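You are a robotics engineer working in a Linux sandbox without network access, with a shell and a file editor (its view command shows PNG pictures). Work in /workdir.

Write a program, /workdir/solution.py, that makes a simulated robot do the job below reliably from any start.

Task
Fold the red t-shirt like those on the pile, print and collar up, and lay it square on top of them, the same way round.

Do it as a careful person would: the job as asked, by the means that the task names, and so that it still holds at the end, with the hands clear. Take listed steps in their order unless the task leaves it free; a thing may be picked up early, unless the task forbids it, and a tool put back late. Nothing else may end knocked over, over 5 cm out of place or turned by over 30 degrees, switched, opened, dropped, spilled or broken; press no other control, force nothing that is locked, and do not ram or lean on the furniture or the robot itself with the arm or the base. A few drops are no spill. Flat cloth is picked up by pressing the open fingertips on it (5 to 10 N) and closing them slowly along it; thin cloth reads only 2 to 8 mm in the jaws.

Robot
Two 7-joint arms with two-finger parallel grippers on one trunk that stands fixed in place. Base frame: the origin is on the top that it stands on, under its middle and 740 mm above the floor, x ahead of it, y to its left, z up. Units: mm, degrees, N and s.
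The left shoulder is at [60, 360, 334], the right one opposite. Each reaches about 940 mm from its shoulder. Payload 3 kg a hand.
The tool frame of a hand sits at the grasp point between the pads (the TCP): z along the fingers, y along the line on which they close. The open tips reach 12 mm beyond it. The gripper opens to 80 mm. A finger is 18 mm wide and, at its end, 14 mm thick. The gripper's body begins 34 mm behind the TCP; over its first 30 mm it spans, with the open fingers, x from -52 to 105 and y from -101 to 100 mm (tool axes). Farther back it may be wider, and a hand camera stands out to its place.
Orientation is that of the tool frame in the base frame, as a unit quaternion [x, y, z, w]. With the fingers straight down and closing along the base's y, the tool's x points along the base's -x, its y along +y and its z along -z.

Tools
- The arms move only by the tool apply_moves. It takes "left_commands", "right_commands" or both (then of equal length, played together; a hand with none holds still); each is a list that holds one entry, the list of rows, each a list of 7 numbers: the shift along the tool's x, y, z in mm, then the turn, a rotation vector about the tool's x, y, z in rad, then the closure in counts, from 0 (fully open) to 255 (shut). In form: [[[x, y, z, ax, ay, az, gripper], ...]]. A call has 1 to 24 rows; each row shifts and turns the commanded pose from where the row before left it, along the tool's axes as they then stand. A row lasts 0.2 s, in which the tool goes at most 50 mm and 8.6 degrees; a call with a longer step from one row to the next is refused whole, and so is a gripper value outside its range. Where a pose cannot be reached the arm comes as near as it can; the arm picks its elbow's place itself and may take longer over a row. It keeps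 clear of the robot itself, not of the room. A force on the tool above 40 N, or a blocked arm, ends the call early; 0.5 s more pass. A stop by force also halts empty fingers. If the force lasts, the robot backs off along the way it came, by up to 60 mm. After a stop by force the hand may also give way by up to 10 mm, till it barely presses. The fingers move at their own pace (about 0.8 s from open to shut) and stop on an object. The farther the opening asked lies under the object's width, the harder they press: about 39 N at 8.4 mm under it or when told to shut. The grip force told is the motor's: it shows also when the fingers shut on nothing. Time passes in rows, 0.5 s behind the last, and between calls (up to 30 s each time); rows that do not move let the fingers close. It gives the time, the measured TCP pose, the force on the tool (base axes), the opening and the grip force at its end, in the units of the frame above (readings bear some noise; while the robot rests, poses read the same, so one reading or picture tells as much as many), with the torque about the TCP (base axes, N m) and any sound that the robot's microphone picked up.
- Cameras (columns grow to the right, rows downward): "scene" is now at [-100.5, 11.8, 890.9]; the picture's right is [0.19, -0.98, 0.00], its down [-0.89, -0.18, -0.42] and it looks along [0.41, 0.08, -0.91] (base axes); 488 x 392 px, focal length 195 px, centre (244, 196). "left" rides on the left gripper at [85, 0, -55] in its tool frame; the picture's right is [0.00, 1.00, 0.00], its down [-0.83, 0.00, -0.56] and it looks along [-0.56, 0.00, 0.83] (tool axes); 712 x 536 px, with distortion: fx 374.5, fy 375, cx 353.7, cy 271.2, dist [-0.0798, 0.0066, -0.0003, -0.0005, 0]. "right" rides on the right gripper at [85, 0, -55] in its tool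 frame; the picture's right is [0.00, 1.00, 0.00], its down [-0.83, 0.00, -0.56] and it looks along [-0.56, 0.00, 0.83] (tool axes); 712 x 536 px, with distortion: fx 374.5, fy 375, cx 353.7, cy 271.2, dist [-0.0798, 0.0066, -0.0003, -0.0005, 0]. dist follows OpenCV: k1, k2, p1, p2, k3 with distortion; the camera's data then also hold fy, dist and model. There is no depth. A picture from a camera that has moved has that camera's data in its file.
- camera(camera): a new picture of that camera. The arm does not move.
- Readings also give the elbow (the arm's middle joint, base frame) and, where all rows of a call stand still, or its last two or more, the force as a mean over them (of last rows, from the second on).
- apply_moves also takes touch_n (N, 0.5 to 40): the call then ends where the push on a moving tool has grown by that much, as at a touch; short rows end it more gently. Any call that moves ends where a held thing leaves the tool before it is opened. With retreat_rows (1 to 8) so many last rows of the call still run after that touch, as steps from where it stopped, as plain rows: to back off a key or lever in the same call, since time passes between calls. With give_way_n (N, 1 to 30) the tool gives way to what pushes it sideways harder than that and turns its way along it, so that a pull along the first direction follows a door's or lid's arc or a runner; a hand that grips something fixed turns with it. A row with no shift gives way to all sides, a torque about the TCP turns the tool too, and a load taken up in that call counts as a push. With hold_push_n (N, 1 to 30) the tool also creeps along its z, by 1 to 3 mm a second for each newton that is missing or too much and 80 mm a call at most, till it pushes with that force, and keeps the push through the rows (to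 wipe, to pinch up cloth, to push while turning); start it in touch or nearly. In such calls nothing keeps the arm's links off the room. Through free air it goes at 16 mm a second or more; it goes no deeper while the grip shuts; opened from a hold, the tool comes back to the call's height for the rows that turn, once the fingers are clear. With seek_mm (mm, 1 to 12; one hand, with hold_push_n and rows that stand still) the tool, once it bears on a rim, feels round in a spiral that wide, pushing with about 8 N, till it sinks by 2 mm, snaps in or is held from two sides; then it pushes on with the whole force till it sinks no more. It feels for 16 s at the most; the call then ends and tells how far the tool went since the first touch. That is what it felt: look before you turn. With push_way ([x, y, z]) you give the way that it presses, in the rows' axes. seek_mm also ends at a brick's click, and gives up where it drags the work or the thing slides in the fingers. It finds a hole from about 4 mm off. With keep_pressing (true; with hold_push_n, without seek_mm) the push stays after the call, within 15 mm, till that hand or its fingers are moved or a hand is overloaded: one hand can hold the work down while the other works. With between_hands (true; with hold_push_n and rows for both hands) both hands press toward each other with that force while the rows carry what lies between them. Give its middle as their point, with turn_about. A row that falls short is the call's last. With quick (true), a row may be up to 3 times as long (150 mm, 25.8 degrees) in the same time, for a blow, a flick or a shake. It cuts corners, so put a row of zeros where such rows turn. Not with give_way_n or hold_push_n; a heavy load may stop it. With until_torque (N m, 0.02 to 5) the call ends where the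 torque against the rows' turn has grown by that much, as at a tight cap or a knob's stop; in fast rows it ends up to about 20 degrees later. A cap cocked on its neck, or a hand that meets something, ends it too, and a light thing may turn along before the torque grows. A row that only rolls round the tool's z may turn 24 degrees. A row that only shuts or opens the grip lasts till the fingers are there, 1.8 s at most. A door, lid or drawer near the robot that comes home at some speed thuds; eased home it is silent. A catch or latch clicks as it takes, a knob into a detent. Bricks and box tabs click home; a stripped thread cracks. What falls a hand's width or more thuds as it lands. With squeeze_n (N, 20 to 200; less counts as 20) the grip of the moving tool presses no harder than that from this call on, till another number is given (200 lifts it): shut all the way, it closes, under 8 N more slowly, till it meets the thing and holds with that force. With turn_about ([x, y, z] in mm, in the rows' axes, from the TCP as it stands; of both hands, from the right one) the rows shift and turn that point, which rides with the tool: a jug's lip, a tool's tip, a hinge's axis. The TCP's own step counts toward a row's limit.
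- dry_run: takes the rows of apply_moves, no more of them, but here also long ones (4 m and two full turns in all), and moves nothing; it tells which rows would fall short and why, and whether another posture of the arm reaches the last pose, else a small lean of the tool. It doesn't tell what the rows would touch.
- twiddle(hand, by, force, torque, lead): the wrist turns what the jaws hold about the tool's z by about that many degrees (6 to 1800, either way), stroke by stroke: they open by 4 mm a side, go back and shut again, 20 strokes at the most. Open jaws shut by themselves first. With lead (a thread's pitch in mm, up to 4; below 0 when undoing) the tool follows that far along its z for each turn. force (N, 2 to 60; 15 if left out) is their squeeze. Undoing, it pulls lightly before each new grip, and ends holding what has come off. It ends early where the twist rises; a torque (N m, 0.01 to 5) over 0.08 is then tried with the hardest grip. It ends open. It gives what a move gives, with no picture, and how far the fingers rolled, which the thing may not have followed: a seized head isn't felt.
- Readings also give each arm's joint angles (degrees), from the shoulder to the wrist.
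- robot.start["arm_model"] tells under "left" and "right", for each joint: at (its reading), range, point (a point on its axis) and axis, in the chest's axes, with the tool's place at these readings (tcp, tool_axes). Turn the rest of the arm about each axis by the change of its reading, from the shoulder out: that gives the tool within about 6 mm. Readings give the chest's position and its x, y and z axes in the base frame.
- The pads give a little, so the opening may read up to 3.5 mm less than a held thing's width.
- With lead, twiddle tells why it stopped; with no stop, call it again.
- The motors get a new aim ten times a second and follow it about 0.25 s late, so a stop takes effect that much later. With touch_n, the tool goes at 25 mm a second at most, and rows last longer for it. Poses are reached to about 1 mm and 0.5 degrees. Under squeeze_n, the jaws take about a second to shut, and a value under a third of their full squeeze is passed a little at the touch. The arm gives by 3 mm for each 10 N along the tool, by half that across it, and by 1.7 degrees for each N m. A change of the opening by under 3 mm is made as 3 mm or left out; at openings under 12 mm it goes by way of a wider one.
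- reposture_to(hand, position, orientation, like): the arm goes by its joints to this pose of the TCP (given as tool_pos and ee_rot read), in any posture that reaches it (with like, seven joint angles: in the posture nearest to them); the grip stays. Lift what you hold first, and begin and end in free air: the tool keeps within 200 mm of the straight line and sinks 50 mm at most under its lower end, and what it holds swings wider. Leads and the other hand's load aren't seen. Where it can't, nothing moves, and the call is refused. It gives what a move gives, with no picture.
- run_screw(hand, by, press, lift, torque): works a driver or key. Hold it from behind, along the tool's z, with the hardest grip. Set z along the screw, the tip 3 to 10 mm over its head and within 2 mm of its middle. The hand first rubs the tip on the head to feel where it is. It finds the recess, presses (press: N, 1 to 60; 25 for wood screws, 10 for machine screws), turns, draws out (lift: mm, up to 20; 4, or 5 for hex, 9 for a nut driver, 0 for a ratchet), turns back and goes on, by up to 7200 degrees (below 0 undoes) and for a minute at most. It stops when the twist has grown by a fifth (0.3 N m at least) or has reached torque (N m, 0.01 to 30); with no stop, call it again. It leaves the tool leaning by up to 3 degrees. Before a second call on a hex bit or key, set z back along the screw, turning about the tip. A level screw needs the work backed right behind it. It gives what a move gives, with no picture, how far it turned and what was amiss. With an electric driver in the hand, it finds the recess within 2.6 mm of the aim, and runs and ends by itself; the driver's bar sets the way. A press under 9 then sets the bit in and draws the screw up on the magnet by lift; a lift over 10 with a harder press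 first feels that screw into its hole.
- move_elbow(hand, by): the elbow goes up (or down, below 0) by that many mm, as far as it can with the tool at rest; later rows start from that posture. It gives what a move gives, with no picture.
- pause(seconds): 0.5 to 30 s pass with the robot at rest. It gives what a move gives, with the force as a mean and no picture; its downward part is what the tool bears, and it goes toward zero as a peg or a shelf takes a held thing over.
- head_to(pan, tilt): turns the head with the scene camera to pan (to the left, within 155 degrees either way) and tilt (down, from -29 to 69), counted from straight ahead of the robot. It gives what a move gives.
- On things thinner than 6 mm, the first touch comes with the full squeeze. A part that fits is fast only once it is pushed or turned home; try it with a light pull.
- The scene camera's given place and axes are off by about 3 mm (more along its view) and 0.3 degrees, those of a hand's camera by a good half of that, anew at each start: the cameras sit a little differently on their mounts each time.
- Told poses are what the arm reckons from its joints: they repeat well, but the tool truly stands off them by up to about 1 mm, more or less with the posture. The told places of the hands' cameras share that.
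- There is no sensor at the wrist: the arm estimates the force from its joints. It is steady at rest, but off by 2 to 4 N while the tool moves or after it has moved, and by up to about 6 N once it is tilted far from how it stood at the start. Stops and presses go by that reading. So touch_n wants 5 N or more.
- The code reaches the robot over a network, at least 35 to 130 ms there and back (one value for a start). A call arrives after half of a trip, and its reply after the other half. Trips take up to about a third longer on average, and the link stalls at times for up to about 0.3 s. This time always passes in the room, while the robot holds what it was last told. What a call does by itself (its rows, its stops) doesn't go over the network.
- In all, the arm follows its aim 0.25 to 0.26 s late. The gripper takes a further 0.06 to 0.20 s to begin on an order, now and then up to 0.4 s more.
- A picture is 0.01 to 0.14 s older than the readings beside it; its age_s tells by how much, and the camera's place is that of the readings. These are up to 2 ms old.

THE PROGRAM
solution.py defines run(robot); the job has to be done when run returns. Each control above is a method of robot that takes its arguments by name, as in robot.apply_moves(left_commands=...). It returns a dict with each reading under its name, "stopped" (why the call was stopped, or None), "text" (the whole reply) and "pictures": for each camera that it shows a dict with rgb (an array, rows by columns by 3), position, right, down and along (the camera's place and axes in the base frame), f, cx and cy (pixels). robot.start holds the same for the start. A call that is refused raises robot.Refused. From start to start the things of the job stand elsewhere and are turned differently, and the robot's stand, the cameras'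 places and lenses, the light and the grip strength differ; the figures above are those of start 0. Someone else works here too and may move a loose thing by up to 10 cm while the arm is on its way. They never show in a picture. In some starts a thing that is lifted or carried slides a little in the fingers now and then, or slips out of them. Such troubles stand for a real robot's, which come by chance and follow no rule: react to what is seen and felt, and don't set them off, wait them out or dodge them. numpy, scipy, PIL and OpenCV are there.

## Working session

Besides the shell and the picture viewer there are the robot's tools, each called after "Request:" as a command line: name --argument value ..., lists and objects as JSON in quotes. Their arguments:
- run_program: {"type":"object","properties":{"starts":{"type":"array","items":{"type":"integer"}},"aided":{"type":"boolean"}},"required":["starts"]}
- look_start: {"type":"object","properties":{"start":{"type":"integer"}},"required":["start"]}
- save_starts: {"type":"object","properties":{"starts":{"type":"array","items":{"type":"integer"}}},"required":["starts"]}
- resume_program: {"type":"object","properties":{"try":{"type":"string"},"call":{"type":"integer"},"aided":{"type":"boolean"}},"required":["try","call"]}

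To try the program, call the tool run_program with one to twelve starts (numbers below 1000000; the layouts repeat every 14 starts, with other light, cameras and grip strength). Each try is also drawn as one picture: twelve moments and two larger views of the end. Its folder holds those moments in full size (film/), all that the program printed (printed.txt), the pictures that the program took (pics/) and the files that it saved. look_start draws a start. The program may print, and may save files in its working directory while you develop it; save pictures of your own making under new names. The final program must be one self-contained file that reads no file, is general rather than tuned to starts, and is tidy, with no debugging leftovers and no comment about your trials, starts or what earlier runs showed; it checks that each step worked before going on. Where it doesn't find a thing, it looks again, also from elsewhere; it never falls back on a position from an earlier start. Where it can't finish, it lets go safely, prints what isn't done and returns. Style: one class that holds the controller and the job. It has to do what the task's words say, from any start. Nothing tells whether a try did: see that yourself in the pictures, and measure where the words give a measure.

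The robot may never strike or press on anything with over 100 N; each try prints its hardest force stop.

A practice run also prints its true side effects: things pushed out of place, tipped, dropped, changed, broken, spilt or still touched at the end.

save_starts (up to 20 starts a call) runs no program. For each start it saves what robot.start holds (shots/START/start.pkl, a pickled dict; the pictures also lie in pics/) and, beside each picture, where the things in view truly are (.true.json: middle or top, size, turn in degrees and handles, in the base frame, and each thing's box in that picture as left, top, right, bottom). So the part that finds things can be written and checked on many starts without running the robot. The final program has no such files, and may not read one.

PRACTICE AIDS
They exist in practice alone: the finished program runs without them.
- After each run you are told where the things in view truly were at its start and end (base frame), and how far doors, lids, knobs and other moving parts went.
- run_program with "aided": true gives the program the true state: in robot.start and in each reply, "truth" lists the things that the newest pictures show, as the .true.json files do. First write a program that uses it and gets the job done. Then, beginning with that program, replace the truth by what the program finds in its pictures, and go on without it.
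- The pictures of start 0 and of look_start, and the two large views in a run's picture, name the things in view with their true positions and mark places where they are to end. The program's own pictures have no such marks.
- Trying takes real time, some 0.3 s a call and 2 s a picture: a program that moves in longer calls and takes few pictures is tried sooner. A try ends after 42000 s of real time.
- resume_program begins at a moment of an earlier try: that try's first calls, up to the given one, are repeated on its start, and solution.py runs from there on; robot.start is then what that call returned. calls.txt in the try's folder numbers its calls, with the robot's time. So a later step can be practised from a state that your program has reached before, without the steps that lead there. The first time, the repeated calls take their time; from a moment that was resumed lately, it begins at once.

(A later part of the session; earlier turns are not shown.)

Request:
run_program --starts '[154,155,156,157,158,159,161,162,163,164,165,167]' --aided false

```text
start 154: the program ran to its end; ended at 131 s after 67 calls; force stops 0; side effects: none; picture: runs/022_start154/film.png
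truly, at the start (base frame, mm): red t-shirt middle [326.0, 57.0, 2.0], its own corners (two of the hem, then the upper outer ends) [[576.0, -80.0, 2.0], [536.0, 250.0, 2.0], [182.0, 294.0, 3.0], [242.0, -207.0, 3.0]], the middle of its top edge [125.0, 33.0, 2.0], 100% lying open; folded red t-shirt middle [289.0, 529.0, 52.0], turned 76.0 degrees; folded red t-shirt middle [281.0, 536.0, 10.0], turned 74.0 degrees
truly, at the end (base frame, mm): red t-shirt middle [294.0, -36.0, 20.0], its own corners (two of the hem, then the upper outer ends) [[252.0, -9.0, 11.0], [294.0, 67.0, 1.0], [232.0, -22.0, 7.0], [306.0, -5.0, 5.0]], the middle of its top edge [194.0, 13.0, 2.0], 25% lying open; folded red t-shirt middle [289.0, 529.0, 52.0], turned 76.0 degrees; folded red t-shirt middle [288.0, 542.0, 31.0], turned 77.0 degrees; folded red t-shirt middle [281.0, 536.0, 10.0], turned 74.0 degrees
,3,3] g7.7 j[-27,38,58,161,35,-17,-103] ex297 | 
[125.1 970s] let_go:206 n1 l: [353,-36,30] F[-1,0,1] g33.0 j[11,37,42,143,36,-12,-82] ex282 | r: [353,-124,28] F[0,1,0] g32.6 j[-27,38,58,161,35,-17,-103] ex297 | 
[126.2 980s] let_go:208 n3 l: [352,-24,95] F[-2,0,-2] g33.0 j[4,22,50,148,38,-2,-79] ex224 | r: [352,-137,95] F[0,2,-2] g32.6 j[-51,22,84,166,36,-2,-97] ex203 | 
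[129.3 982s] see_shirt:372 n12 l: [431,220,260] F[-2,0,0] g33.0 j[-12,-24,33,151,17,51,-172] ex5 | r: [527,-80,453] F[-1,2,0] g32.6 j[-83,8,117,104,-6,79,-145] ex133 | 
  NOTE score=0.28 design=[260.7 -75.8  -4.5]
[130.5 984s] see_shirt:372 n2 l: [430,267,261] F[-3,-2,0] g33.0 j[-13,-26,28,154,15,51,-178] ex-4 | r: [528,-33,452] F[0,1,0] g32.6 j[-81,-3,114,99,3,79,-147] ex126 | 
  NOTE score=0.29 design=[261.1 -79.4  -3.5]
Not done: fold the lower half under, lay it square on the pile. Reason: the shirt lies crumpled.
================================================================================================================================================================================================================================================================================================================================================================================================================================================================================================================================================================================================================================================================================================================================================================================================================================================================================================================================================================================================================================================================================================================================================================================================================================================================================================================================================================================================================================================================================================================================================================================================================================================================

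start 155: the program ran to its end; ended at 135 s after 73 calls; force stops 0; side effects: none; picture: runs/022_start155/film.png
truly, at the start (base frame, mm): red t-shirt middle [312.0, -3.0, 2.0], its own corners (two of the hem, then the upper outer ends) [[565.0, -135.0, 2.0], [518.0, 195.0, 2.0], [163.0, 231.0, 2.0], [234.0, -269.0, 3.0]], the middle of its top edge [111.0, -31.0, 2.0], 100% lying open
truly, at the end (base frame, mm): red t-shirt middle [307.0, 455.0, 76.0], its own corners (two of the hem, then the upper outer ends) [[216.0, 455.0, 70.0], [233.0, 484.0, 73.0], [245.0, 436.0, 84.0], [265.0, 495.0, 88.0]], the middle of its top edge [200.0, 481.0, 64.0], 29% lying open; folded red t-shirt middle [304.0, 461.0, 52.0], turned 77.0 degrees; folded red t-shirt middle [303.0, 475.0, 31.0], turned 78.0 degrees; folded red t-shirt middle [297.0, 468.0, 10.0], turned 76.0 degrees
 
[127.5 864s] pat_fold:599 n2 l: [395,468,92] F[-1,-1,4] g80.1 j[-105,-46,101,150,51,55,-62] ex201 | 
[128.6 876s] pat_fold:600 n2 l: [394,468,140] F[-2,0,-1] g80.1 j[-96,-46,89,151,45,60,-60] ex168 | 
[129.8 876s] pat_fold:597 n3 l: [383,413,116] F[-2,-1,1] g80.1 j[-89,-47,93,154,50,60,-55] ex138 | 
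[131.1 889s] pat_fold:598 n4 l: [382,413,92] F[-1,0,2] g80.1 j[-94,-42,99,154,50,54,-55] ex156 | 
[132.1 902s] pat_fold:599 n2 l: [382,413,92] F[-1,0,2] g80.1 j[-94,-42,99,154,50,54,-55] ex156 | 
[133.0 912s] pat_fold:600 n2 l: [383,413,140] F[-2,-1,0] g80.1 j[-84,-43,86,155,44,60,-52] ex120 | 
[134.8 913s] look_down:345 n6 l: [352,480,353] F[-2,-2,1] g80.1 j[-91,-51,55,137,26,102,-34] ex132 | 
  NOTE score=0.83 design=[324.1 447.9 -13. ]
  NOTE off=[-12.1   0.5] yaw=-1.0 lo=[-121.7 -106.2] hi=[111.9  96.6]
Done: the folded shirt lies 12 mm and 1 degrees off the pile, with 15 mm overhang.
================================================================================================================================================================================================================================================================================================================================================================================================================================================================================================================================================================================================================================================================================================================================================================================================================================================================================================================================================================================================================================================================================================================================================================================================================================================================================================================================================================================================================================================================================================================================================================================================================================================================

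start 156: the program ran to its end; ended at 142 s after 72 calls; force stops 0; side effects: none; picture: runs/022_start156/film.png
truly, at the start (base frame, mm): red t-shirt middle [282.0, -34.0, 2.0], its own corners (two of the hem, then the upper outer ends) [[530.0, -174.0, 2.0], [494.0, 157.0, 2.0], [141.0, 205.0, 3.0], [197.0, -296.0, 2.0]], the middle of its top edge [80.0, -56.0, 2.0], 100% lying open; folded red t-shirt middle [403.0, 420.0, 52.0], turned 114.0 degrees; folded red t-shirt middle [397.0, 430.0, 31.0], turned 115.0 degrees; folded red t-shirt middle [394.0, 420.0, 10.0], turned 113.0 degrees
truly, at the end (base frame, mm): red t-shirt middle [409.0, 421.0, 77.0], its own corners (two of the hem, then the upper outer ends) [[358.0, 361.0, 70.0], [328.0, 399.0, 77.0], [367.0, 370.0, 82.0], [352.0, 416.0, 80.0]], the middle of its top edge [303.0, 380.0, 64.0], 30% lying open; folded red t-shirt middle [403.0, 420.0, 52.0], turned 114.0 degrees; folded red t-shirt middle [397.0, 430.0, 31.0], turned 115.0 degrees; folded red t-shirt middle [394.0, 420.0, 10.0], turned 113.0 degrees
,53,34] ex157 | 
[133.2 907s] pat_fold:599 n2 l: [471,481,87] F[-1,0,1] g80.1 j[-83,35,63,136,-38,54,34] ex159 | 
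[135.0 917s] pat_fold:600 n2 l: [472,482,136] F[-1,0,2] g80.1 j[-91,30,73,136,-31,58,30] ex135 | 
[136.4 922s] pat_fold:597 n3 l: [494,430,111] F[-1,-1,0] g80.1 j[-79,34,67,135,-34,55,39] ex174 | 
[137.8 939s] pat_fold:598 n4 l: [495,431,87] F[-1,0,4] g80.1 j[-76,36,62,134,-36,53,40] ex185 | 
[138.9 952s] pat_fold:599 n2 l: [494,430,88] F[0,0,3] g80.1 j[-75,36,62,134,-36,53,40] ex186 | 
[139.9 962s] pat_fold:600 n2 l: [494,431,135] F[-1,0,0] g80.1 j[-82,31,71,135,-29,57,36] ex163 | 
[141.5 963s] look_down:345 n5 l: [456,429,348] F[0,0,2] g80.1 j[-112,32,113,124,-21,95,23] ex77 | 
  NOTE score=0.75 design=[420.  431.6  23. ]
  NOTE off=[-15.7  10.2] yaw=-1.5 lo=[-121.9 -105.4] hi=[113.7 104.3]
Done: the folded shirt lies 16 mm and 2 degrees off the pile, with 14 mm overhang.
================================================================================================================================================================================================================================================================================================================================================================================================================================================================================================================================================================================================================================================================================================================================================================================================================================================================================================================================================================================================================================================================================================================================================================================================================================================================================================================================================================================================================================================================================================================================================================================================================================================================

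start 157: the program ran to its end; ended at 131 s after 73 calls; force stops 0; side effects: none; picture: runs/022_start157/film.png
truly, at the start (base frame, mm): red t-shirt middle [312.0, -2.0, 2.0], its own corners (two of the hem, then the upper outer ends) [[548.0, -162.0, 2.0], [538.0, 171.0, 2.0], [190.0, 247.0, 3.0], [205.0, -258.0, 3.0]], the middle of its top edge [109.0, -8.0, 2.0], 100% lying open; folded red t-shirt middle [315.0, 447.0, 52.0], turned 98.0 degrees; folded red t-shirt middle [309.0, 448.0, 31.0], turned 99.0 degrees; folded red t-shirt middle [304.0, 441.0, 10.0], turned 97.0 degrees
truly, at the end (base frame, mm): red t-shirt middle [318.0, 451.0, 73.0], its own corners (two of the hem, then the upper outer ends) [[233.0, 405.0, 70.0], [221.0, 470.0, 71.0], [259.0, 420.0, 79.0], [255.0, 464.0, 78.0]], the middle of its top edge [211.0, 445.0, 64.0], 30% lying open; folded red t-shirt middle [315.0, 447.0, 52.0], turned 98.0 degrees; folded red t-shirt middle [309.0, 448.0, 31.0], turned 99.0 degrees; folded red t-shirt middle [304.0, 441.0, 10.0], turned 97.0 degrees
41,8,21,151,-10,40,-3] ex168 | 
[123.1 795s] pat_fold:599 n2 l: [398,485,88] F[-1,0,4] g80.1 j[-41,8,21,151,-10,40,-3] ex168 | 
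[125.0 816s] pat_fold:600 n2 l: [399,486,135] F[-1,0,1] g80.1 j[-41,-1,22,151,-4,48,-8] ex135 | 
[126.1 819s] pat_fold:597 n3 l: [406,429,110] F[-1,-1,2] g80.1 j[-36,2,25,153,-3,43,-1] ex151 | 
[127.5 835s] pat_fold:598 n4 l: [407,430,88] F[0,-2,3] g80.1 j[-36,7,24,152,-6,40,2] ex171 | 
[128.5 851s] pat_fold:599 n2 l: [407,430,87] F[-2,-1,3] g80.1 j[-36,7,24,152,-7,40,2] ex172 | 
[129.4 864s] pat_fold:600 n2 l: [406,429,135] F[0,-1,1] g80.1 j[-36,-2,25,153,0,47,-3] ex130 | 
[131.0 865s] look_down:345 n5 l: [366,462,349] F[0,-2,1] g80.1 j[-38,-26,18,138,5,91,-7] ex24 | 
  NOTE score=0.62 design=[342.2 451.3   3.5]
  NOTE off=[-8.1  7.7] yaw=-4.5 lo=[-118.  -105.6] hi=[114.3 112.9]
Done: the folded shirt lies 8 mm and 4 degrees off the pile, with 20 mm overhang.
================================================================================================================================================================================================================================================================================================================================================================================================================================================================================================================================================================================================================================================================================================================================================================================================================================================================================================================================================================================================================================================================================================================================================================================================================================================================================================================================================================================================================================================================================================================================================================================================================================================================

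start 158: the program ran to its end; ended at 124 s after 67 calls; force stops 0; side effects: none; picture: runs/022_start158/film.png
truly, at the start (base frame, mm): red t-shirt middle [279.0, 17.0, 2.0], its own corners (two of the hem, then the upper outer ends) [[547.0, -81.0, 2.0], [458.0, 240.0, 2.0], [101.0, 230.0, 3.0], [236.0, -256.0, 3.0]], the middle of its top edge [84.0, -37.0, 2.0], 100% lying open; folded red t-shirt middle [292.0, 472.0, 52.0], turned 122.0 degrees; folded red t-shirt middle [287.0, 480.0, 31.0], turned 123.0 degrees; folded red t-shirt middle [285.0, 472.0, 10.0], turned 120.0 degrees
truly, at the end (base frame, mm): red t-shirt middle [316.0, -34.0, 19.0], its own corners (two of the hem, then the upper outer ends) [[330.0, 12.0, 1.0], [358.0, 57.0, 1.0], [268.0, -27.0, 5.0], [346.0, -4.0, 13.0]], the middle of its top edge [264.0, 37.0, 2.0], 23% lying open; folded red t-shirt middle [292.0, 472.0, 52.0], turned 122.0 degrees; folded red t-shirt middle [287.0, 480.0, 31.0], turned 123.0 degrees; folded red t-shirt middle [285.0, 472.0, 10.0], turned 120.0 degrees
,160,37,-14,-103] ex289 | 
[118.2 893s] let_go:208 n3 l: [354,-32,96] OFF[0,1,-5],0 F[1,0,0] g32.8 j[-7,28,46,145,-49,2,-8] ex265 | r: [355,-137,96] F[-2,1,-2] g33.0 j[-50,19,83,165,39,0,-98] ex195 | 
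[121.3 895s] see_shirt:372 n12 l: [431,215,260] F[0,-1,-2] g32.8 j[-85,57,112,147,-54,74,-118] ex157 | r: [526,-82,452] F[1,2,0] g33.0 j[-84,8,119,105,-8,79,-144] ex132 | 
[122.4 897s] see_shirt:372 n2 l: [430,270,260] F[0,-1,1] g32.8 j[-94,62,113,150,-56,77,-123] ex115 | r: [528,-32,453] F[1,2,0] g33.0 j[-82,-3,115,99,3,80,-147] ex126 | 
  NOTE score=0.32 design=[358.8 -28.7   7.5]
[123.5 899s] see_shirt:372 n1 l: [431,268,261] F[-1,0,0] g32.8 j[-94,62,113,150,-57,76,-123] ex116 | r: [526,-31,452] F[0,0,-1] g33.0 j[-82,-4,115,99,4,80,-148] ex126 | 
  NOTE score=0.31 design=[358.8 -29.7   7.5]
Not done: fold the lower half under, lay it square on the pile. Reason: the shirt lies crumpled.
================================================================================================================================================================================================================================================================================================================================================================================================================================================================================================================================================================================================================================================================================================================================================================================================================================================================================================================================================================================================================================================================================================================================================================================================================================================================================================================================================================================================================================================================================================================================================================================================================================================================

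start 159: the program ran to its end; ended at 139 s after 73 calls; force stops 0; side effects: none; picture: runs/022_start159/film.png
truly, at the start (base frame, mm): red t-shirt middle [286.0, 2.0, 2.0], its own corners (two of the hem, then the upper outer ends) [[533.0, -141.0, 2.0], [500.0, 191.0, 2.0], [147.0, 242.0, 3.0], [196.0, -260.0, 3.0]], the middle of its top edge [84.0, -17.0, 2.0], 100% lying open; folded red t-shirt middle [324.0, 521.0, 52.0], turned 82.0 degrees; folded red t-shirt middle [322.0, 533.0, 31.0], turned 83.0 degrees; folded red t-shirt middle [316.0, 530.0, 10.0], turned 81.0 degrees
truly, at the end (base frame, mm): red t-shirt middle [332.0, 522.0, 78.0], its own corners (two of the hem, then the upper outer ends) [[242.0, 446.0, 65.0], [231.0, 591.0, 67.0], [285.0, 480.0, 93.0], [284.0, 524.0, 71.0]], the middle of its top edge [226.0, 545.0, 64.0], 27% lying open; folded red t-shirt middle [324.0, 521.0, 52.0], turned 82.0 degrees; folded red t-shirt middle [322.0, 533.0, 31.0], turned 83.0 degrees; folded red t-shirt middle [316.0, 530.0, 10.0], turned 81.0 degrees
,68,14] ex76 | 
[132.0 957s] pat_fold:599 n2 l: [413,536,89] F[1,-1,2] g79.4 j[-104,48,76,141,-63,68,14] ex79 | 
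[132.9 967s] pat_fold:600 n2 l: [413,535,138] F[0,-1,1] g79.4 j[-110,46,86,142,-57,72,11] ex56 | 
[134.1 967s] pat_fold:597 n3 l: [407,481,114] F[1,0,2] g79.4 j[-105,46,84,146,-58,68,18] ex79 | 
[135.4 976s] pat_fold:598 n4 l: [407,481,90] F[0,-1,1] g79.4 j[-101,46,78,146,-61,66,20] ex93 | 
[136.4 986s] pat_fold:599 n2 l: [406,480,90] F[-1,-1,2] g79.4 j[-101,46,78,146,-61,66,20] ex92 | 
[137.3 992s] pat_fold:600 n2 l: [406,480,139] F[-1,0,3] g79.4 j[-109,44,90,146,-54,70,16] ex66 | 
[139.1 993s] look_down:345 n6 l: [368,546,351] F[1,-2,0] g79.4 j[-134,46,117,130,-27,100,33] ex-29 | 
  NOTE score=0.58 design=[349.9 523.6 -10.5]
  NOTE off=[-8.5 14. ] yaw=-3.0 lo=[-120.4 -104.7] hi=[114.6 101.8]
Done: the folded shirt lies 14 mm and 3 degrees off the pile, with 13 mm overhang.
================================================================================================================================================================================================================================================================================================================================================================================================================================================================================================================================================================================================================================================================================================================================================================================================================================================================================================================================================================================================================================================================================================================================================================================================================================================================================================================================================================================================================================================================================================================================================================================================================================================================

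start 161: the program ran to its end; ended at 128 s after 71 calls; force stops 0; side effects: none; picture: runs/022_start161/film.png
truly, at the start (base frame, mm): red t-shirt middle [272.0, 2.0, 2.0], its own corners (two of the hem, then the upper outer ends) [[499.0, -170.0, 2.0], [507.0, 163.0, 2.0], [163.0, 257.0, 3.0], [152.0, -247.0, 3.0]], the middle of its top edge [69.0, 7.0, 2.0], 100% lying open; folded red t-shirt middle [376.0, 391.0, 52.0], turned 64.0 degrees; folded red t-shirt middle [378.0, 395.0, 31.0], turned 65.0 degrees; folded red t-shirt middle [371.0, 391.0, 10.0], turned 63.0 degrees
truly, at the end (base frame, mm): red t-shirt middle [381.0, 388.0, 79.0], its own corners (two of the hem, then the upper outer ends) [[301.0, 390.0, 80.0], [319.0, 443.0, 78.0], [324.0, 368.0, 92.0], [334.0, 397.0, 68.0]], the middle of its top edge [291.0, 446.0, 64.0], 28% lying open; folded red t-shirt middle [376.0, 391.0, 52.0], turned 64.0 degrees; folded red t-shirt middle [378.0, 395.0, 31.0], turned 65.0 degrees; folded red t-shirt middle [371.0, 391.0, 10.0], turned 63.0 degrees
52,58,12] ex198 | 
[120.2 830s] pat_fold:599 n2 l: [466,374,87] F[-1,2,3] g79.9 j[-72,36,69,140,-52,58,13] ex198 | 
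[121.2 846s] pat_fold:600 n2 l: [465,374,133] F[0,1,0] g79.9 j[-80,31,79,141,-44,62,8] ex170 | 
[122.3 848s] pat_fold:597 n3 l: [441,324,109] F[-1,1,2] g79.9 j[-73,32,76,144,-45,58,15] ex190 | 
[123.7 864s] pat_fold:598 n4 l: [442,323,87] F[-1,0,3] g79.9 j[-68,34,70,144,-48,56,17] ex206 | 
[124.7 880s] pat_fold:599 n2 l: [442,323,86] F[-1,1,3] g79.9 j[-68,34,70,144,-48,56,18] ex207 | 
[125.8 895s] pat_fold:600 n2 l: [440,324,134] F[0,1,0] g79.9 j[-80,29,84,145,-41,59,13] ex169 | 
[127.5 896s] look_down:345 n5 l: [428,392,347] F[-1,1,1] g79.9 j[-113,38,119,129,-22,96,26] ex63 | 
  NOTE score=0.79 design=[399.5 381.  -29. ]
  NOTE off=[-10.3  10.8] yaw=-3.5 lo=[-114.6  -96.7] hi=[111.4 101.5]
Done: the folded shirt lies 11 mm and 4 degrees off the pile, with 10 mm overhang.
================================================================================================================================================================================================================================================================================================================================================================================================================================================================================================================================================================================================================================================================================================================================================================================================================================================================================================================================================================================================================================================================================================================================================================================================================================================================================================================================================================================================================================================================================================================================================================================================================================================================

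start 162: the program ran to its end; ended at 137 s after 73 calls; force stops 0; side effects: none; picture: runs/022_start162/film.png
truly, at the start (base frame, mm): red t-shirt middle [289.0, -25.0, 2.0], its own corners (two of the hem, then the upper outer ends) [[523.0, -188.0, 2.0], [518.0, 145.0, 2.0], [170.0, 225.0, 3.0], [178.0, -279.0, 3.0]], the middle of its top edge [86.0, -28.0, 2.0], 100% lying open; folded red t-shirt middle [337.0, 457.0, 52.0], turned 82.0 degrees; folded red t-shirt middle [335.0, 469.0, 31.0], turned 83.0 degrees; folded red t-shirt middle [329.0, 466.0, 10.0], turned 80.0 degrees
truly, at the end (base frame, mm): red t-shirt middle [344.0, 457.0, 79.0], its own corners (two of the hem, then the upper outer ends) [[263.0, 447.0, 72.0], [287.0, 486.0, 76.0], [283.0, 430.0, 88.0], [325.0, 483.0, 86.0]], the middle of its top edge [237.0, 472.0, 64.0], 29% lying open; folded red t-shirt middle [337.0, 457.0, 52.0], turned 82.0 degrees; folded red t-shirt middle [335.0, 469.0, 31.0], turned 83.0 degrees; folded red t-shirt middle [329.0, 466.0, 10.0], turned 80.0 degrees
 ex111 | 
[129.3 903s] pat_fold:599 n2 l: [426,473,89] F[2,-2,1] g80.0 j[-97,47,77,143,-61,66,21] ex111 | 
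[131.0 914s] pat_fold:600 n2 l: [428,473,137] F[0,-1,-2] g80.0 j[-103,45,87,143,-54,71,18] ex89 | 
[132.2 915s] pat_fold:597 n3 l: [419,418,112] F[3,-2,-1] g80.0 j[-96,45,83,146,-56,66,26] ex117 | 
[133.6 926s] pat_fold:598 n4 l: [419,418,90] F[0,-1,1] g80.0 j[-92,45,78,146,-58,64,27] ex131 | 
[134.5 936s] pat_fold:599 n2 l: [418,418,88] F[1,-2,-1] g80.0 j[-92,46,78,146,-58,64,26] ex131 | 
[135.5 945s] pat_fold:600 n2 l: [418,418,137] F[1,-2,-2] g80.0 j[-100,44,89,147,-52,68,24] ex103 | 
[137.0 946s] look_down:345 n5 l: [386,476,350] F[1,-2,-3] g80.0 j[-125,49,120,132,-28,100,34] ex-3 | 
  NOTE score=0.76 design=[357.4 456.4  -8. ]
  NOTE off=[-14.    5.8] yaw=0.0 lo=[-117.9 -101.8] hi=[112.8 109.4]
Done: the folded shirt lies 14 mm and 0 degrees off the pile, with 17 mm overhang.
================================================================================================================================================================================================================================================================================================================================================================================================================================================================================================================================================================================================================================================================================================================================================================================================================================================================================================================================================================================================================================================================================================================================================================================================================================================================================================================================================================================================================================================================================================================================================================================================================================================================

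start 163: the program ran to its end; ended at 144 s after 69 calls; force stops 0; side effects: none; picture: runs/022_start163/film.png
truly, at the start (base frame, mm): red t-shirt middle [276.0, -40.0, 2.0], its own corners (two of the hem, then the upper outer ends) [[548.0, -128.0, 2.0], [446.0, 189.0, 2.0], [92.0, 166.0, 2.0], [244.0, -315.0, 3.0]], the middle of its top edge [83.0, -102.0, 2.0], 100% lying open; folded red t-shirt middle [364.0, 357.0, 52.0], turned 99.0 degrees; folded red t-shirt middle [358.0, 358.0, 31.0], turned 100.0 degrees; folded red t-shirt middle [353.0, 351.0, 10.0], turned 97.0 degrees
truly, at the end (base frame, mm): red t-shirt middle [367.0, 356.0, 75.0], its own corners (two of the hem, then the upper outer ends) [[284.0, 328.0, 75.0], [279.0, 370.0, 77.0], [322.0, 314.0, 84.0], [318.0, 343.0, 73.0]], the middle of its top edge [259.0, 342.0, 64.0], 29% lying open; folded red t-shirt middle [364.0, 357.0, 52.0], turned 99.0 degrees; folded red t-shirt middle [358.0, 358.0, 31.0], turned 100.0 degrees; folded red t-shirt middle [353.0, 351.0, 10.0], turned 97.0 degrees
x177 | 
[136.5 971s] pat_fold:599 n2 l: [448,396,85] F[1,-1,4] g80.2 j[-76,29,65,144,-36,49,29] ex178 | 
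[137.5 980s] pat_fold:600 n2 l: [448,396,133] F[-2,-2,0] g80.2 j[-87,23,79,144,-27,54,22] ex148 | 
[138.7 983s] pat_fold:597 n3 l: [455,341,109] F[-2,-2,0] g80.2 j[-72,26,70,143,-29,50,31] ex184 | 
[140.0 996s] pat_fold:598 n4 l: [457,341,87] F[0,-1,1] g80.2 j[-67,29,64,143,-32,48,33] ex200 | 
[141.0 1005s] pat_fold:599 n2 l: [456,341,87] F[-1,-1,3] g80.2 j[-67,29,64,143,-32,48,33] ex200 | 
[142.0 1014s] pat_fold:600 n2 l: [455,341,133] F[-2,-1,0] g80.2 j[-78,22,77,144,-24,53,28] ex167 | 
[143.6 1015s] look_down:345 n5 l: [418,356,348] F[-1,-1,-1] g80.2 j[-113,36,123,132,-21,95,25] ex65 | 
  NOTE score=0.83 design=[389.5 359.8   8. ]
  NOTE off=[-11.1   3.9] yaw=0.0 lo=[-122.1 -103.4] hi=[109.1 102.5]
Done: the folded shirt lies 11 mm and 0 degrees off the pile, with 11 mm overhang.
================================================================================================================================================================================================================================================================================================================================================================================================================================================================================================================================================================================================================================================================================================================================================================================================================================================================================================================================================================================================================================================================================================================================================================================================================================================================================================================================================================================================================================================================================================================================================================================================================================================================

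start 164: the program ran to its end; ended at 141 s after 73 calls; force stops 0; side effects: none; picture: runs/022_start164/film.png
truly, at the start (base frame, mm): red t-shirt middle [288.0, -27.0, 2.0], its own corners (two of the hem, then the upper outer ends) [[558.0, -118.0, 2.0], [460.0, 200.0, 2.0], [105.0, 181.0, 3.0], [253.0, -302.0, 3.0]], the middle of its top edge [94.0, -86.0, 2.0], 100% lying open; folded red t-shirt middle [327.0, 459.0, 52.0], turned 61.0 degrees; folded red t-shirt middle [329.0, 463.0, 31.0], turned 62.0 degrees; folded red t-shirt middle [322.0, 460.0, 10.0], turned 59.0 degrees
truly, at the end (base frame, mm): red t-shirt middle [331.0, 450.0, 78.0], its own corners (two of the hem, then the upper outer ends) [[221.0, 434.0, 72.0], [271.0, 502.0, 68.0], [265.0, 438.0, 87.0], [299.0, 462.0, 72.0]], the middle of its top edge [236.0, 503.0, 64.0], 28% lying open; folded red t-shirt middle [327.0, 459.0, 52.0], turned 61.0 degrees; folded red t-shirt middle [329.0, 463.0, 31.0], turned 62.0 degrees; folded red t-shirt middle [322.0, 460.0, 10.0], turned 59.0 degrees
9] ex187 | 
[132.8 894s] pat_fold:599 n2 l: [416,437,85] F[0,1,3] g80.0 j[-102,-43,105,150,47,47,-69] ex186 | 
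[133.8 906s] pat_fold:600 n2 l: [416,437,131] F[-1,1,0] g80.0 j[-93,-42,93,150,41,54,-67] ex155 | 
[135.0 909s] pat_fold:597 n3 l: [388,388,106] F[1,0,0] g80.0 j[-84,-42,95,155,46,52,-63] ex121 | 
[136.5 923s] pat_fold:598 n4 l: [389,388,86] F[1,0,2] g80.0 j[-90,-42,102,155,49,49,-64] ex139 | 
[137.5 935s] pat_fold:599 n2 l: [389,389,84] F[0,1,4] g80.0 j[-90,-41,102,155,49,48,-64] ex140 | 
[138.5 946s] pat_fold:600 n2 l: [387,388,132] F[0,1,-1] g80.0 j[-79,-42,88,156,43,55,-61] ex101 | 
[140.5 947s] look_down:345 n7 l: [377,474,346] F[0,-1,-1] g80.0 j[-92,-48,59,134,27,100,-34] ex140 | 
  NOTE score=0.73 design=[350.5 442.6 -27.5]
  NOTE off=[-7.8  6.2] yaw=1.5 lo=[-117.4 -107.6] hi=[114.7  94. ]
Done: the folded shirt lies 8 mm and 2 degrees off the pile, with 16 mm overhang.
================================================================================================================================================================================================================================================================================================================================================================================================================================================================================================================================================================================================================================================================================================================================================================================================================================================================================================================================================================================================================================================================================================================================================================================================================================================================================================================================================================================================================================================================================================================================================================================================================================================================

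start 165: the program ran to its end; ended at 122 s after 69 calls; force stops 0; side effects: none; picture: runs/022_start165/film.png
truly, at the start (base frame, mm): red t-shirt middle [322.0, -65.0, 2.0], its own corners (two of the hem, then the upper outer ends) [[576.0, -194.0, 2.0], [525.0, 135.0, 2.0], [170.0, 167.0, 3.0], [248.0, -332.0, 3.0]], the middle of its top edge [122.0, -96.0, 2.0], 100% lying open; folded red t-shirt middle [438.0, 259.0, 52.0], turned 87.0 degrees; folded red t-shirt middle [435.0, 268.0, 31.0], turned 88.0 degrees; folded red t-shirt middle [430.0, 264.0, 10.0], turned 86.0 degrees
truly, at the end (base frame, mm): red t-shirt middle [445.0, 263.0, 76.0], its own corners (two of the hem, then the upper outer ends) [[340.0, 197.0, 70.0], [342.0, 316.0, 66.0], [401.0, 225.0, 79.0], [394.0, 268.0, 75.0]], the middle of its top edge [341.0, 281.0, 65.0], 28% lying open; folded red t-shirt middle [438.0, 259.0, 52.0], turned 87.0 degrees; folded red t-shirt middle [435.0, 268.0, 31.0], turned 88.0 degrees; folded red t-shirt middle [430.0, 264.0, 10.0], turned 86.0 degrees
5,29] ex258 | 
[114.4 792s] pat_fold:599 n2 l: [526,285,91] F[-1,-2,0] g80.2 j[-46,34,54,128,-32,55,29] ex258 | 
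[115.4 807s] pat_fold:600 n2 l: [526,285,139] F[2,0,-1] g80.2 j[-51,28,60,128,-25,59,24] ex230 | 
[116.5 811s] pat_fold:597 n3 l: [524,229,114] F[0,0,0] g80.2 j[-42,32,57,126,-28,57,32] ex261 | 
[117.9 829s] pat_fold:598 n4 l: [524,228,91] F[-1,-1,-1] g80.2 j[-39,35,54,126,-30,55,34] ex274 | 
[118.9 845s] pat_fold:599 n2 l: [523,229,89] F[0,-1,-1] g80.2 j[-39,35,53,126,-30,54,33] ex275 | 
[120.0 857s] pat_fold:600 n3 l: [523,228,139] F[0,-1,0] g80.2 j[-44,29,59,127,-24,59,30] ex246 | 
[121.6 858s] look_down:345 n5 l: [489,246,352] F[0,-2,0] g80.2 j[-84,15,104,116,-11,93,11] ex146 | 
  NOTE score=0.68 design=[468.7 269.3  -5.5]
  NOTE off=[-5.  16.6] yaw=-3.0 lo=[-117.8 -104.2] hi=[113.1 110.9]
Done: the folded shirt lies 17 mm and 3 degrees off the pile, with 19 mm overhang.
================================================================================================================================================================================================================================================================================================================================================================================================================================================================================================================================================================================================================================================================================================================================================================================================================================================================================================================================================================================================================================================================================================================================================================================================================================================================================================================================================================================================================================================================================================================================================================================================================================================================

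start 167: the program ran to its end; ended at 134 s after 73 calls; force stops 0; side effects: none; picture: runs/022_start167/film.png
truly, at the start (base frame, mm): red t-shirt middle [302.0, -14.0, 2.0], its own corners (two of the hem, then the upper outer ends) [[531.0, -183.0, 2.0], [535.0, 150.0, 2.0], [190.0, 240.0, 3.0], [186.0, -264.0, 2.0]], the middle of its top edge [99.0, -11.0, 2.0], 100% lying open; folded red t-shirt middle [383.0, 417.0, 52.0], turned 87.0 degrees; folded red t-shirt middle [379.0, 426.0, 31.0], turned 88.0 degrees; folded red t-shirt middle [374.0, 422.0, 10.0], turned 85.0 degrees
truly, at the end (base frame, mm): red t-shirt middle [387.0, 421.0, 77.0], its own corners (two of the hem, then the upper outer ends) [[302.0, 411.0, 68.0], [302.0, 461.0, 74.0], [344.0, 379.0, 81.0], [339.0, 420.0, 76.0]], the middle of its top edge [282.0, 433.0, 64.0], 27% lying open; folded red t-shirt middle [383.0, 417.0, 52.0], turned 87.0 degrees; folded red t-shirt middle [379.0, 426.0, 31.0], turned 88.0 degrees; folded red t-shirt middle [374.0, 422.0, 10.0], turned 85.0 degrees
 ex180 | 
[126.8 804s] pat_fold:599 n2 l: [472,440,86] F[-1,-2,3] g79.7 j[-76,33,63,137,-42,55,18] ex181 | 
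[127.8 820s] pat_fold:600 n2 l: [471,440,134] F[-1,-1,0] g79.9 j[-84,27,73,138,-34,58,13] ex155 | 
[129.2 826s] pat_fold:597 n3 l: [469,384,110] F[-2,-1,1] g79.9 j[-75,29,69,140,-36,55,22] ex182 | 
[130.6 843s] pat_fold:598 n4 l: [470,385,87] F[-1,-2,2] g79.9 j[-70,32,64,139,-40,53,24] ex196 | 
[131.6 861s] pat_fold:599 n2 l: [470,384,86] F[0,-2,3] g79.9 j[-70,32,64,139,-40,54,23] ex198 | 
[132.6 875s] pat_fold:600 n2 l: [468,384,135] F[-2,-1,2] g79.9 j[-80,25,75,140,-31,57,18] ex165 | 
[134.3 876s] look_down:345 n5 l: [434,427,346] F[-2,-2,1] g79.9 j[-119,33,118,128,-20,95,23] ex56 | 
  NOTE score=0.81 design=[407.9 420.1  -5. ]
  NOTE off=[-10.4  11.3] yaw=-2.5 lo=[-120.3  -89.8] hi=[111.2 104. ]
Done: the folded shirt lies 11 mm and 2 degrees off the pile, with 12 mm overhang.
================================================================================================================================================================================================================================================================================================================================================================================================================================================================================================================================================================================================================================================================================================================================================================================================================================================================================================================================================================================================================================================================================================================================================================================================================================================================================================================================================================================================================================================================================================================================================================================================================================================================
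```

```bash
cd /workdir && grep -H -E "Setback|TEXT" runs/022*/printed.txt | cut -c1-330; sed -n '/NOTE widths/,/Setback/p' runs/022_start154/printed.txt | cut -c1-230; grep -h astray runs/022*/printed.txt | awk '{printf "%s ", $0; if (NR%5==0) print ""}' | sed 's/ *NOTE astray=//g; s/  */ /g'
```

```text
runs/022_start154/printed.txt:TEXT time: 113.0 / head pan, tilt: [14.7, 65.9] / stops so far: 1 / stopped in row 6 (left hand): the arm was blocked (arm near the other arm); the commanded pose is now the measured one
runs/022_start154/printed.txt:TEXT time: 114.0 / head pan, tilt: [14.7, 65.9] / stops so far: 2 / stopped in row 3 (left hand): the arm was blocked (arm near the other arm); the commanded pose is now the measured one
runs/022_start154/printed.txt:TEXT time: 114.8 / head pan, tilt: [14.7, 65.9] / stops so far: 3 / stopped in row 2 (left hand): the arm was blocked (arm near the other arm); the commanded pose is now the measured one
runs/022_start154/printed.txt:Setback: stopped in row 2 (left hand): the arm was blocked (arm near the other arm); the commanded pose is now the measured one.
runs/022_start158/printed.txt:TEXT time: 106.8 / the left upper arm leant on something, up to 69 N / head pan, tilt: [10.0, 67.6] / hardest press of base, trunk or arm so far: 67 N / stops so far: 1 / stopped in row 1 (left hand): the arm was blocked (upper arm on something outside); the commanded pose is now the measured one
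runs/022_start158/printed.txt:Setback: stopped in row 1 (left hand): the arm was blocked (upper arm on something outside); the commanded pose is now the measured one.
  NOTE widths=[180.6 179.8 179. ] middle=[ 3.3  0.  -3.3]
  NOTE shirt=[559.6 -80.3   0.1]
[80.1 412s] look_down:345 n24 l: [382,460,339] F[-3,-1,1] g74.2 j[-138,38,131,138,-24,92,14] ex-13 | 
[81.4 412s] look_down:345 n4 l: [375,504,353] F[-3,0,0] g78.1 j[-143,38,126,134,-17,94,34] ex-25 | 
[82.9 415s] look_down:345 n4 l: [293,615,352] F[-2,-1,-2] g78.1 j[-150,50,120,132,-32,104,26] ex-91 | 
  NOTE score=0.76 design=[322.9 514.5 -14. ]
  NOTE pile=[287.6 528.1 -14. ] size=[222.3 184.4] top=58 at=[37.5 -4.7]
  NOTE variant 0 {'GRIP_SPLAY': 24, 'CARRY_SPLAY': 30}
[88.1 420s] lift_by_middle:559 n18 l: [411,73,202] F[-3,1,0] g78.1 j[-66,49,92,150,-55,33,-21] ex230 | r: [412,-234,200] F[0,2,-1] g33.0 j[-16,-20,31,160,53,44,-117] ex31 | 
[89.5 421s] approach:190 n4 l: [354,-36,73] F[-3,0,-1] g48.3 j[-14,41,50,138,-82,8,16] ex315 | r: [352,-125,73] F[1,2,-1] g47.4 j[-2,12,44,156,88,10,-137] ex184 | 
  NOTE astray=[0. 0. 0. 0.]
[91.8 440s] press_on:185 n8 l: [352,-37,19] F[-2,0,3] g48.3 j[-7,48,41,132,-98,7,29] ex342 | r: [354,-124,19] F[2,2,3] g47.4 j[2,26,37,146,109,5,-165] ex256 | 
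[92.7 454s] press_on:186 n2 l: [352,-37,19] F[-2,1,5] g48.3 j[-7,49,41,131,-99,7,29] ex342 | r: [354,-124,19] F[0,0,7] g47.4 j[3,26,36,146,110,5,-165] ex257 | 
[99.7 582s] pinch:197 n5 l: [352,-37,19] F[-1,0,8] g6.7 j[-7,48,41,131,-99,7,30] ex342 | r: [354,-123,19] F[1,0,8] g8.6 j[4,26,35,146,111,5,-166] ex255 | 
[103.0 637s] lift_by_middle:561 n14 l: [394,-36,258] F[-2,0,-1] g6.7 j[-51,46,94,142,-50,29,-12] ex265 | r: [393,-126,258] F[2,3,-3] g7.7 j[-9,-28,37,156,62,50,-106] ex-22 | 
  NOTE astray=[6.8 0.  0.  0. ]
[109.0 729s] lay_on_pile:575 n24 l: [348,507,309] F[-4,-1,-1] g6.4 j[-102,76,98,118,-25,133,-50] ex78 | r: [324,419,309] OFF[-4,0,-1],0 F[2,1,-2] g7.7 j[37,53,43,70,32,48,-19] ex257 | 
[113.0 788s] lay_on_pile:575 n6 l: [259,565,303] OFF[47,-31,0],0 F[-5,-1,-1] g6.1 j[-68,-2,34,132,-14,113,-120] ex123 | r: [237,478,304] OFF[46,-30,1],0 F[1,1,0] g7.7 j[47,59,44,61,32,44,-15] ex224 | stopped in row 6 (left hand): 
TEXT time: 113.0 / head pan, tilt: [14.7, 65.9] / stops so far: 1 / stopped in row 6 (left hand): the arm was blocked (arm near the other arm); the commanded pose is now the measured one
[114.0 804s] lay_on_pile:575 n3 l: [248,572,303] OFF[35,-24,0],0 F[-4,-1,0] g6.1 j[-69,-3,32,133,-15,112,-121] ex120 | r: [227,485,304] OFF[36,-24,1],0 F[3,2,-3] g7.7 j[48,60,43,60,32,43,-14] ex218 | stopped in row 3 (left hand): 
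TEXT time: 114.0 / head pan, tilt: [14.7, 65.9] / stops so far: 2 / stopped in row 3 (left hand): the arm was blocked (arm near the other arm); the commanded pose is now the measured one
[114.8 817s] lay_on_pile:575 n2 l: [247,573,303] OFF[35,-23,-1],0 F[-4,-2,-1] g6.1 j[-68,-3,32,133,-15,112,-121] ex120 | r: [226,486,305] OFF[36,-23,1],0 F[2,0,-1] g7.7 j[49,60,43,60,32,44,-14] ex217 | stopped in row 2 (left hand)
TEXT time: 114.8 / head pan, tilt: [14.7, 65.9] / stops so far: 3 / stopped in row 2 (left hand): the arm was blocked (arm near the other arm); the commanded pose is now the measured one
Setback: stopped in row 2 (left hand): the arm was blocked (arm near the other arm); the commanded pose is now the measured one.
[0. 0. 0. 0.][0. 0. 0. 0.][0. 0. 0. 0.][0. 0. 0. 0.][6.8 0. 0. 0. ] 
[20.2 0. 0. 0. ][13.5 0. 0. 0. ][195.8 31.5 0. 0. ][33.8 0. 0. 0. ][6.8 0. 0. 0. ] 
[6.8 0. 0. 0. ][2.2 0. 0. 0. ][0. 0. 0. 0.][0. 0. 0. 0.][0. 0. 0. 0.] 
[0. 0. 0. 0.][4.5 0. 0. 0. ][87.8 0. 0. 0. ][0. 0. 0. 0.][1039.5 49.5 0. 0. ] 
[0. 0. 0. 0.][0. 0. 0. 0.][4.5 0. 0. 0. ][0. 0. 0. 0.][0. 0. 0. 0.] 
[0. 0. 0. 0.][0. 0. 0. 0.][0. 0. 0. 0.][0. 0. 0. 0.][0. 0. 0. 0.] 
[0. 0. 0. 0.][240.8 74.2 0. 0. ][299.2 69.8 0. 0. ][0. 0. 0. 0.][1383.8 549. 0. 0. ] 
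[6.8 2.2 2.2 2.2][54. 0. 0. 0.][378. 72. 0. 0.][101.2 0. 0. 0. ][243. 0. 0. 0.] 
[0. 0. 0. 0.][0. 0. 0. 0.][0. 0. 0. 0.][0. 0. 0. 0.][0. 0. 0. 0.] 
[15.8 0. 0. 0. ][31.5 0. 0. 0. ][267.8 15.8 0. 0. ][36. 0. 0. 0.][1449. 884.2 247.5 0. ] 
[0. 0. 0. 0.][324. 69.8 0. 0. ][162. 0. 0. 0.][24.8 0. 0. 0. ][78.8 15.8 0. 0. ] 
[0. 0. 0. 0.][0. 0. 0. 0.][15.8 0. 0. 0. ][0. 0. 0. 0.][337.5 0. 0. 0. ] 
```

```bash
cd /workdir && for n in 154 155 157 161; do echo $n; grep -E "see_shirt|look_down|lift_by" runs/022_start$n/printed.txt | sed -E 's/^\[([0-9.]+) [0-9]+s\] ([a-z_]+):[0-9]+ (n[0-9]+) l: (\S+).* (j\[[^]]*\]) ex(-?[0-9]+) \| r:.* (j\[[^]]*\]).*/\2 \3 \4 \5 \7/' | cut -c1-130; done; python3 dev/ev.py 022 >/dev/null 2>&1
```

```text
154
see_shirt n24 [429,362,261] j[15,-27,-16,156,-10,50,-173] j[19,14,27,84,-7,84,-134]
[11.2 7s] look_down:345 n24 l: [427,482,333] F[-2,-1,0] g80.0 j[-28,-15,11,132,-3,84,-15] ex64 | 
[12.5 8s] look_down:345 n4 l: [426,502,344] F[-3,0,0] g80.0 j[-32,-12,8,127,5,89,6] ex80 | 
[14.0 10s] look_down:345 n4 l: [292,617,344] F[-2,0,0] g80.0 j[-43,-20,-2,135,-5,89,-8] ex37 | 
see_shirt n24 [412,396,271] j[12,-34,-18,160,-15,50,-143] j[18,14,27,85,-6,83,-134]
see_shirt n4 [430,360,261] j[23,-28,-23,156,-14,50,-169] j[18,14,27,85,-6,83,-134]
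see_shirt n9 [430,297,261] j[26,-26,-16,155,-9,50,-164] j[9,6,30,94,-3,81,-141]
see_shirt n13 [431,253,259] j[24,-23,-8,154,-4,49,-161] j[-7,0,41,101,0,79,-146]
see_shirt n9 [430,207,260] j[-93,42,117,148,-42,62,-125] j[-12,-6,40,106,4,79,-153]
[80.1 412s] look_down:345 n24 l: [382,460,339] F[-3,-1,1] g74.2 j[-138,38,131,138,-24,92,14] ex-13 | 
[81.4 412s] look_down:345 n4 l: [375,504,353] F[-3,0,0] g78.1 j[-143,38,126,134,-17,94,34] ex-25 | 
[82.9 415s] look_down:345 n4 l: [293,615,352] F[-2,-1,-2] g78.1 j[-150,50,120,132,-32,104,26] ex-91 | 
lift_by_middle n18 [411,73,202] j[-66,49,92,150,-55,33,-21] j[-16,-20,31,160,53,44,-117]
lift_by_middle n14 [394,-36,258] j[-51,46,94,142,-50,29,-12] j[-9,-28,37,156,62,50,-106]
see_shirt n12 [431,220,260] j[-12,-24,33,151,17,51,-172] j[-83,8,117,104,-6,79,-145]
see_shirt n2 [430,267,261] j[-13,-26,28,154,15,51,-178] j[-81,-3,114,99,3,79,-147]
155
see_shirt n24 [430,298,261] j[16,-25,-7,156,-4,50,-168] j[15,5,24,95,-2,80,-141]
[11.0 7s] look_down:345 n24 l: [413,406,338] F[-2,0,1] g80.1 j[-29,-20,20,135,4,87,-7] ex42 | 
[11.9 8s] look_down:345 n2 l: [412,414,344] F[-2,-2,0] g80.1 j[-32,-19,19,134,8,90,3] ex48 | 
[14.2 10s] look_down:345 n4 l: [329,544,344] F[-1,0,1] g80.1 j[-41,-24,8,139,-2,89,-12] ex27 | 
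see_shirt n24 [419,330,269] j[14,-30,-9,159,-8,49,-146] j[15,6,24,95,-2,80,-140]
see_shirt n3 [430,303,260] j[21,-26,-12,156,-7,49,-165] j[15,6,24,94,-2,81,-141]
see_shirt n9 [430,298,259] j[14,-25,-4,155,-2,50,-168] j[10,5,28,95,-2,80,-141]
see_shirt n13 [430,252,260] j[11,-23,6,154,3,49,-166] j[-5,-1,39,101,1,79,-146]
see_shirt n9 [430,209,260] j[-90,47,115,148,-46,65,-122] j[-11,-6,39,106,4,78,-153]
[80.9 396s] look_down:345 n24 l: [385,392,342] F[1,-3,1] g73.4 j[-135,35,137,139,-18,91,15] ex5 | 
[82.0 397s] look_down:345 n3 l: [380,413,354] F[-1,-1,1] g78.4 j[-136,38,132,137,-15,94,32] ex-7 | 
[83.5 399s] look_down:345 n4 l: [328,543,353] F[-1,-2,1] g78.4 j[-146,45,126,136,-27,101,21] ex-61 | 
lift_by_middle n16 [416,76,200] j[-68,37,94,151,-40,27,-31] j[-16,-20,32,159,49,44,-114]
lift_by_middle n14 [396,-37,258] j[-52,37,95,143,-36,25,-22] j[-9,-28,38,156,60,50,-104]
[134.8 913s] look_down:345 n6 l: [352,480,353] F[-2,-2,1] g80.1 j[-91,-51,55,137,26,102,-34] ex132 | 
157
see_shirt n24 [430,303,259] j[33,-27,-25,156,-15,50,-160] j[27,5,11,94,-1,80,-142]
[11.1 8s] look_down:345 n24 l: [412,406,338] F[0,-2,1] g80.1 j[-8,-19,1,136,-1,87,-2] ex35 | 
[12.1 8s] look_down:345 n2 l: [412,416,344] F[-1,-2,1] g80.1 j[-11,-18,0,134,4,89,8] ex41 | 
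[14.2 10s] look_down:345 n3 l: [345,529,345] F[0,-1,2] g80.1 j[-18,-23,-10,138,-7,90,-5] ex11 | 
see_shirt n24 [424,319,267] j[34,-32,-28,157,-20,51,-143] j[27,5,11,94,-1,81,-142]
see_shirt n2 [430,301,260] j[40,-29,-32,155,-19,52,-156] j[27,5,11,95,-1,80,-142]
see_shirt n9 [431,299,258] j[37,-27,-28,155,-16,50,-159] j[22,5,16,95,-1,81,-142]
see_shirt n13 [432,253,259] j[39,-24,-23,153,-12,50,-156] j[-2,0,36,101,0,79,-146]
see_shirt n9 [430,209,259] j[0,-22,22,151,11,49,-166] j[-8,-6,36,106,4,79,-153]
[80.0 386s] look_down:345 n24 l: [392,382,343] F[-2,-1,1] g75.9 j[-56,-35,46,138,17,91,-20] ex35 | 
[81.5 386s] look_down:345 n2 l: [390,397,349] F[0,-2,2] g79.8 j[-60,-33,44,136,19,95,-10] ex49 | 
[83.2 388s] look_down:345 n4 l: [344,528,349] F[0,-1,1] g79.8 j[-69,-29,36,137,7,91,-23] ex72 | 
lift_by_middle n16 [418,75,200] j[-11,-8,48,150,53,32,-97] j[-13,-19,27,159,50,44,-116]
lift_by_middle n14 [397,-36,258] j[-14,-10,61,141,57,34,-87] j[-6,-26,34,155,59,49,-105]
[131.0 865s] look_down:345 n5 l: [366,462,349] F[0,-2,1] g80.1 j[-38,-26,18,138,5,91,-7] ex24 | 
161
see_shirt n24 [430,307,259] j[17,-25,-9,156,-5,49,-168] j[18,6,21,94,-2,81,-140]
[11.2 7s] look_down:345 n24 l: [444,342,341] F[0,0,0] g79.9 j[-20,-14,21,129,5,88,-1] ex68 | 
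[11.9 8s] look_down:345 n1 l: [445,344,344] F[0,1,0] g79.9 j[-24,-14,22,129,8,89,3] ex69 | 
[13.3 10s] look_down:345 n3 l: [424,461,344] F[0,0,2] g79.9 j[-28,-15,14,130,-1,89,-11] ex67 | 
see_shirt n24 [430,301,259] j[18,-25,-10,156,-6,49,-167] j[18,6,21,94,-2,81,-141]
see_shirt n9 [430,298,259] j[11,-24,-2,155,-1,49,-170] j[12,5,27,95,-2,80,-141]
see_shirt n13 [429,254,260] j[7,-23,9,154,5,49,-168] j[-3,0,37,101,0,79,-146]
see_shirt n9 [430,209,260] j[-90,46,115,148,-46,65,-122] j[-9,-5,37,106,3,79,-152]
[78.3 416s] look_down:345 n24 l: [435,321,347] F[0,1,0] g79.5 j[-127,21,135,130,-7,90,20] ex72 | 
[79.9 418s] look_down:345 n4 l: [424,459,348] F[1,0,0] g79.5 j[-134,25,128,129,-18,93,8] ex43 | 
lift_by_middle n14 [411,72,200] j[-71,25,101,153,-16,22,-47] j[-13,-20,28,160,48,43,-113]
lift_by_middle n14 [392,-40,258] j[-55,25,100,145,-12,20,-37] j[-6,-27,35,156,59,49,-104]
[127.5 896s] look_down:345 n5 l: [428,392,347] F[-1,1,1] g79.9 j[-113,38,119,129,-22,96,26] ex63 | 
```

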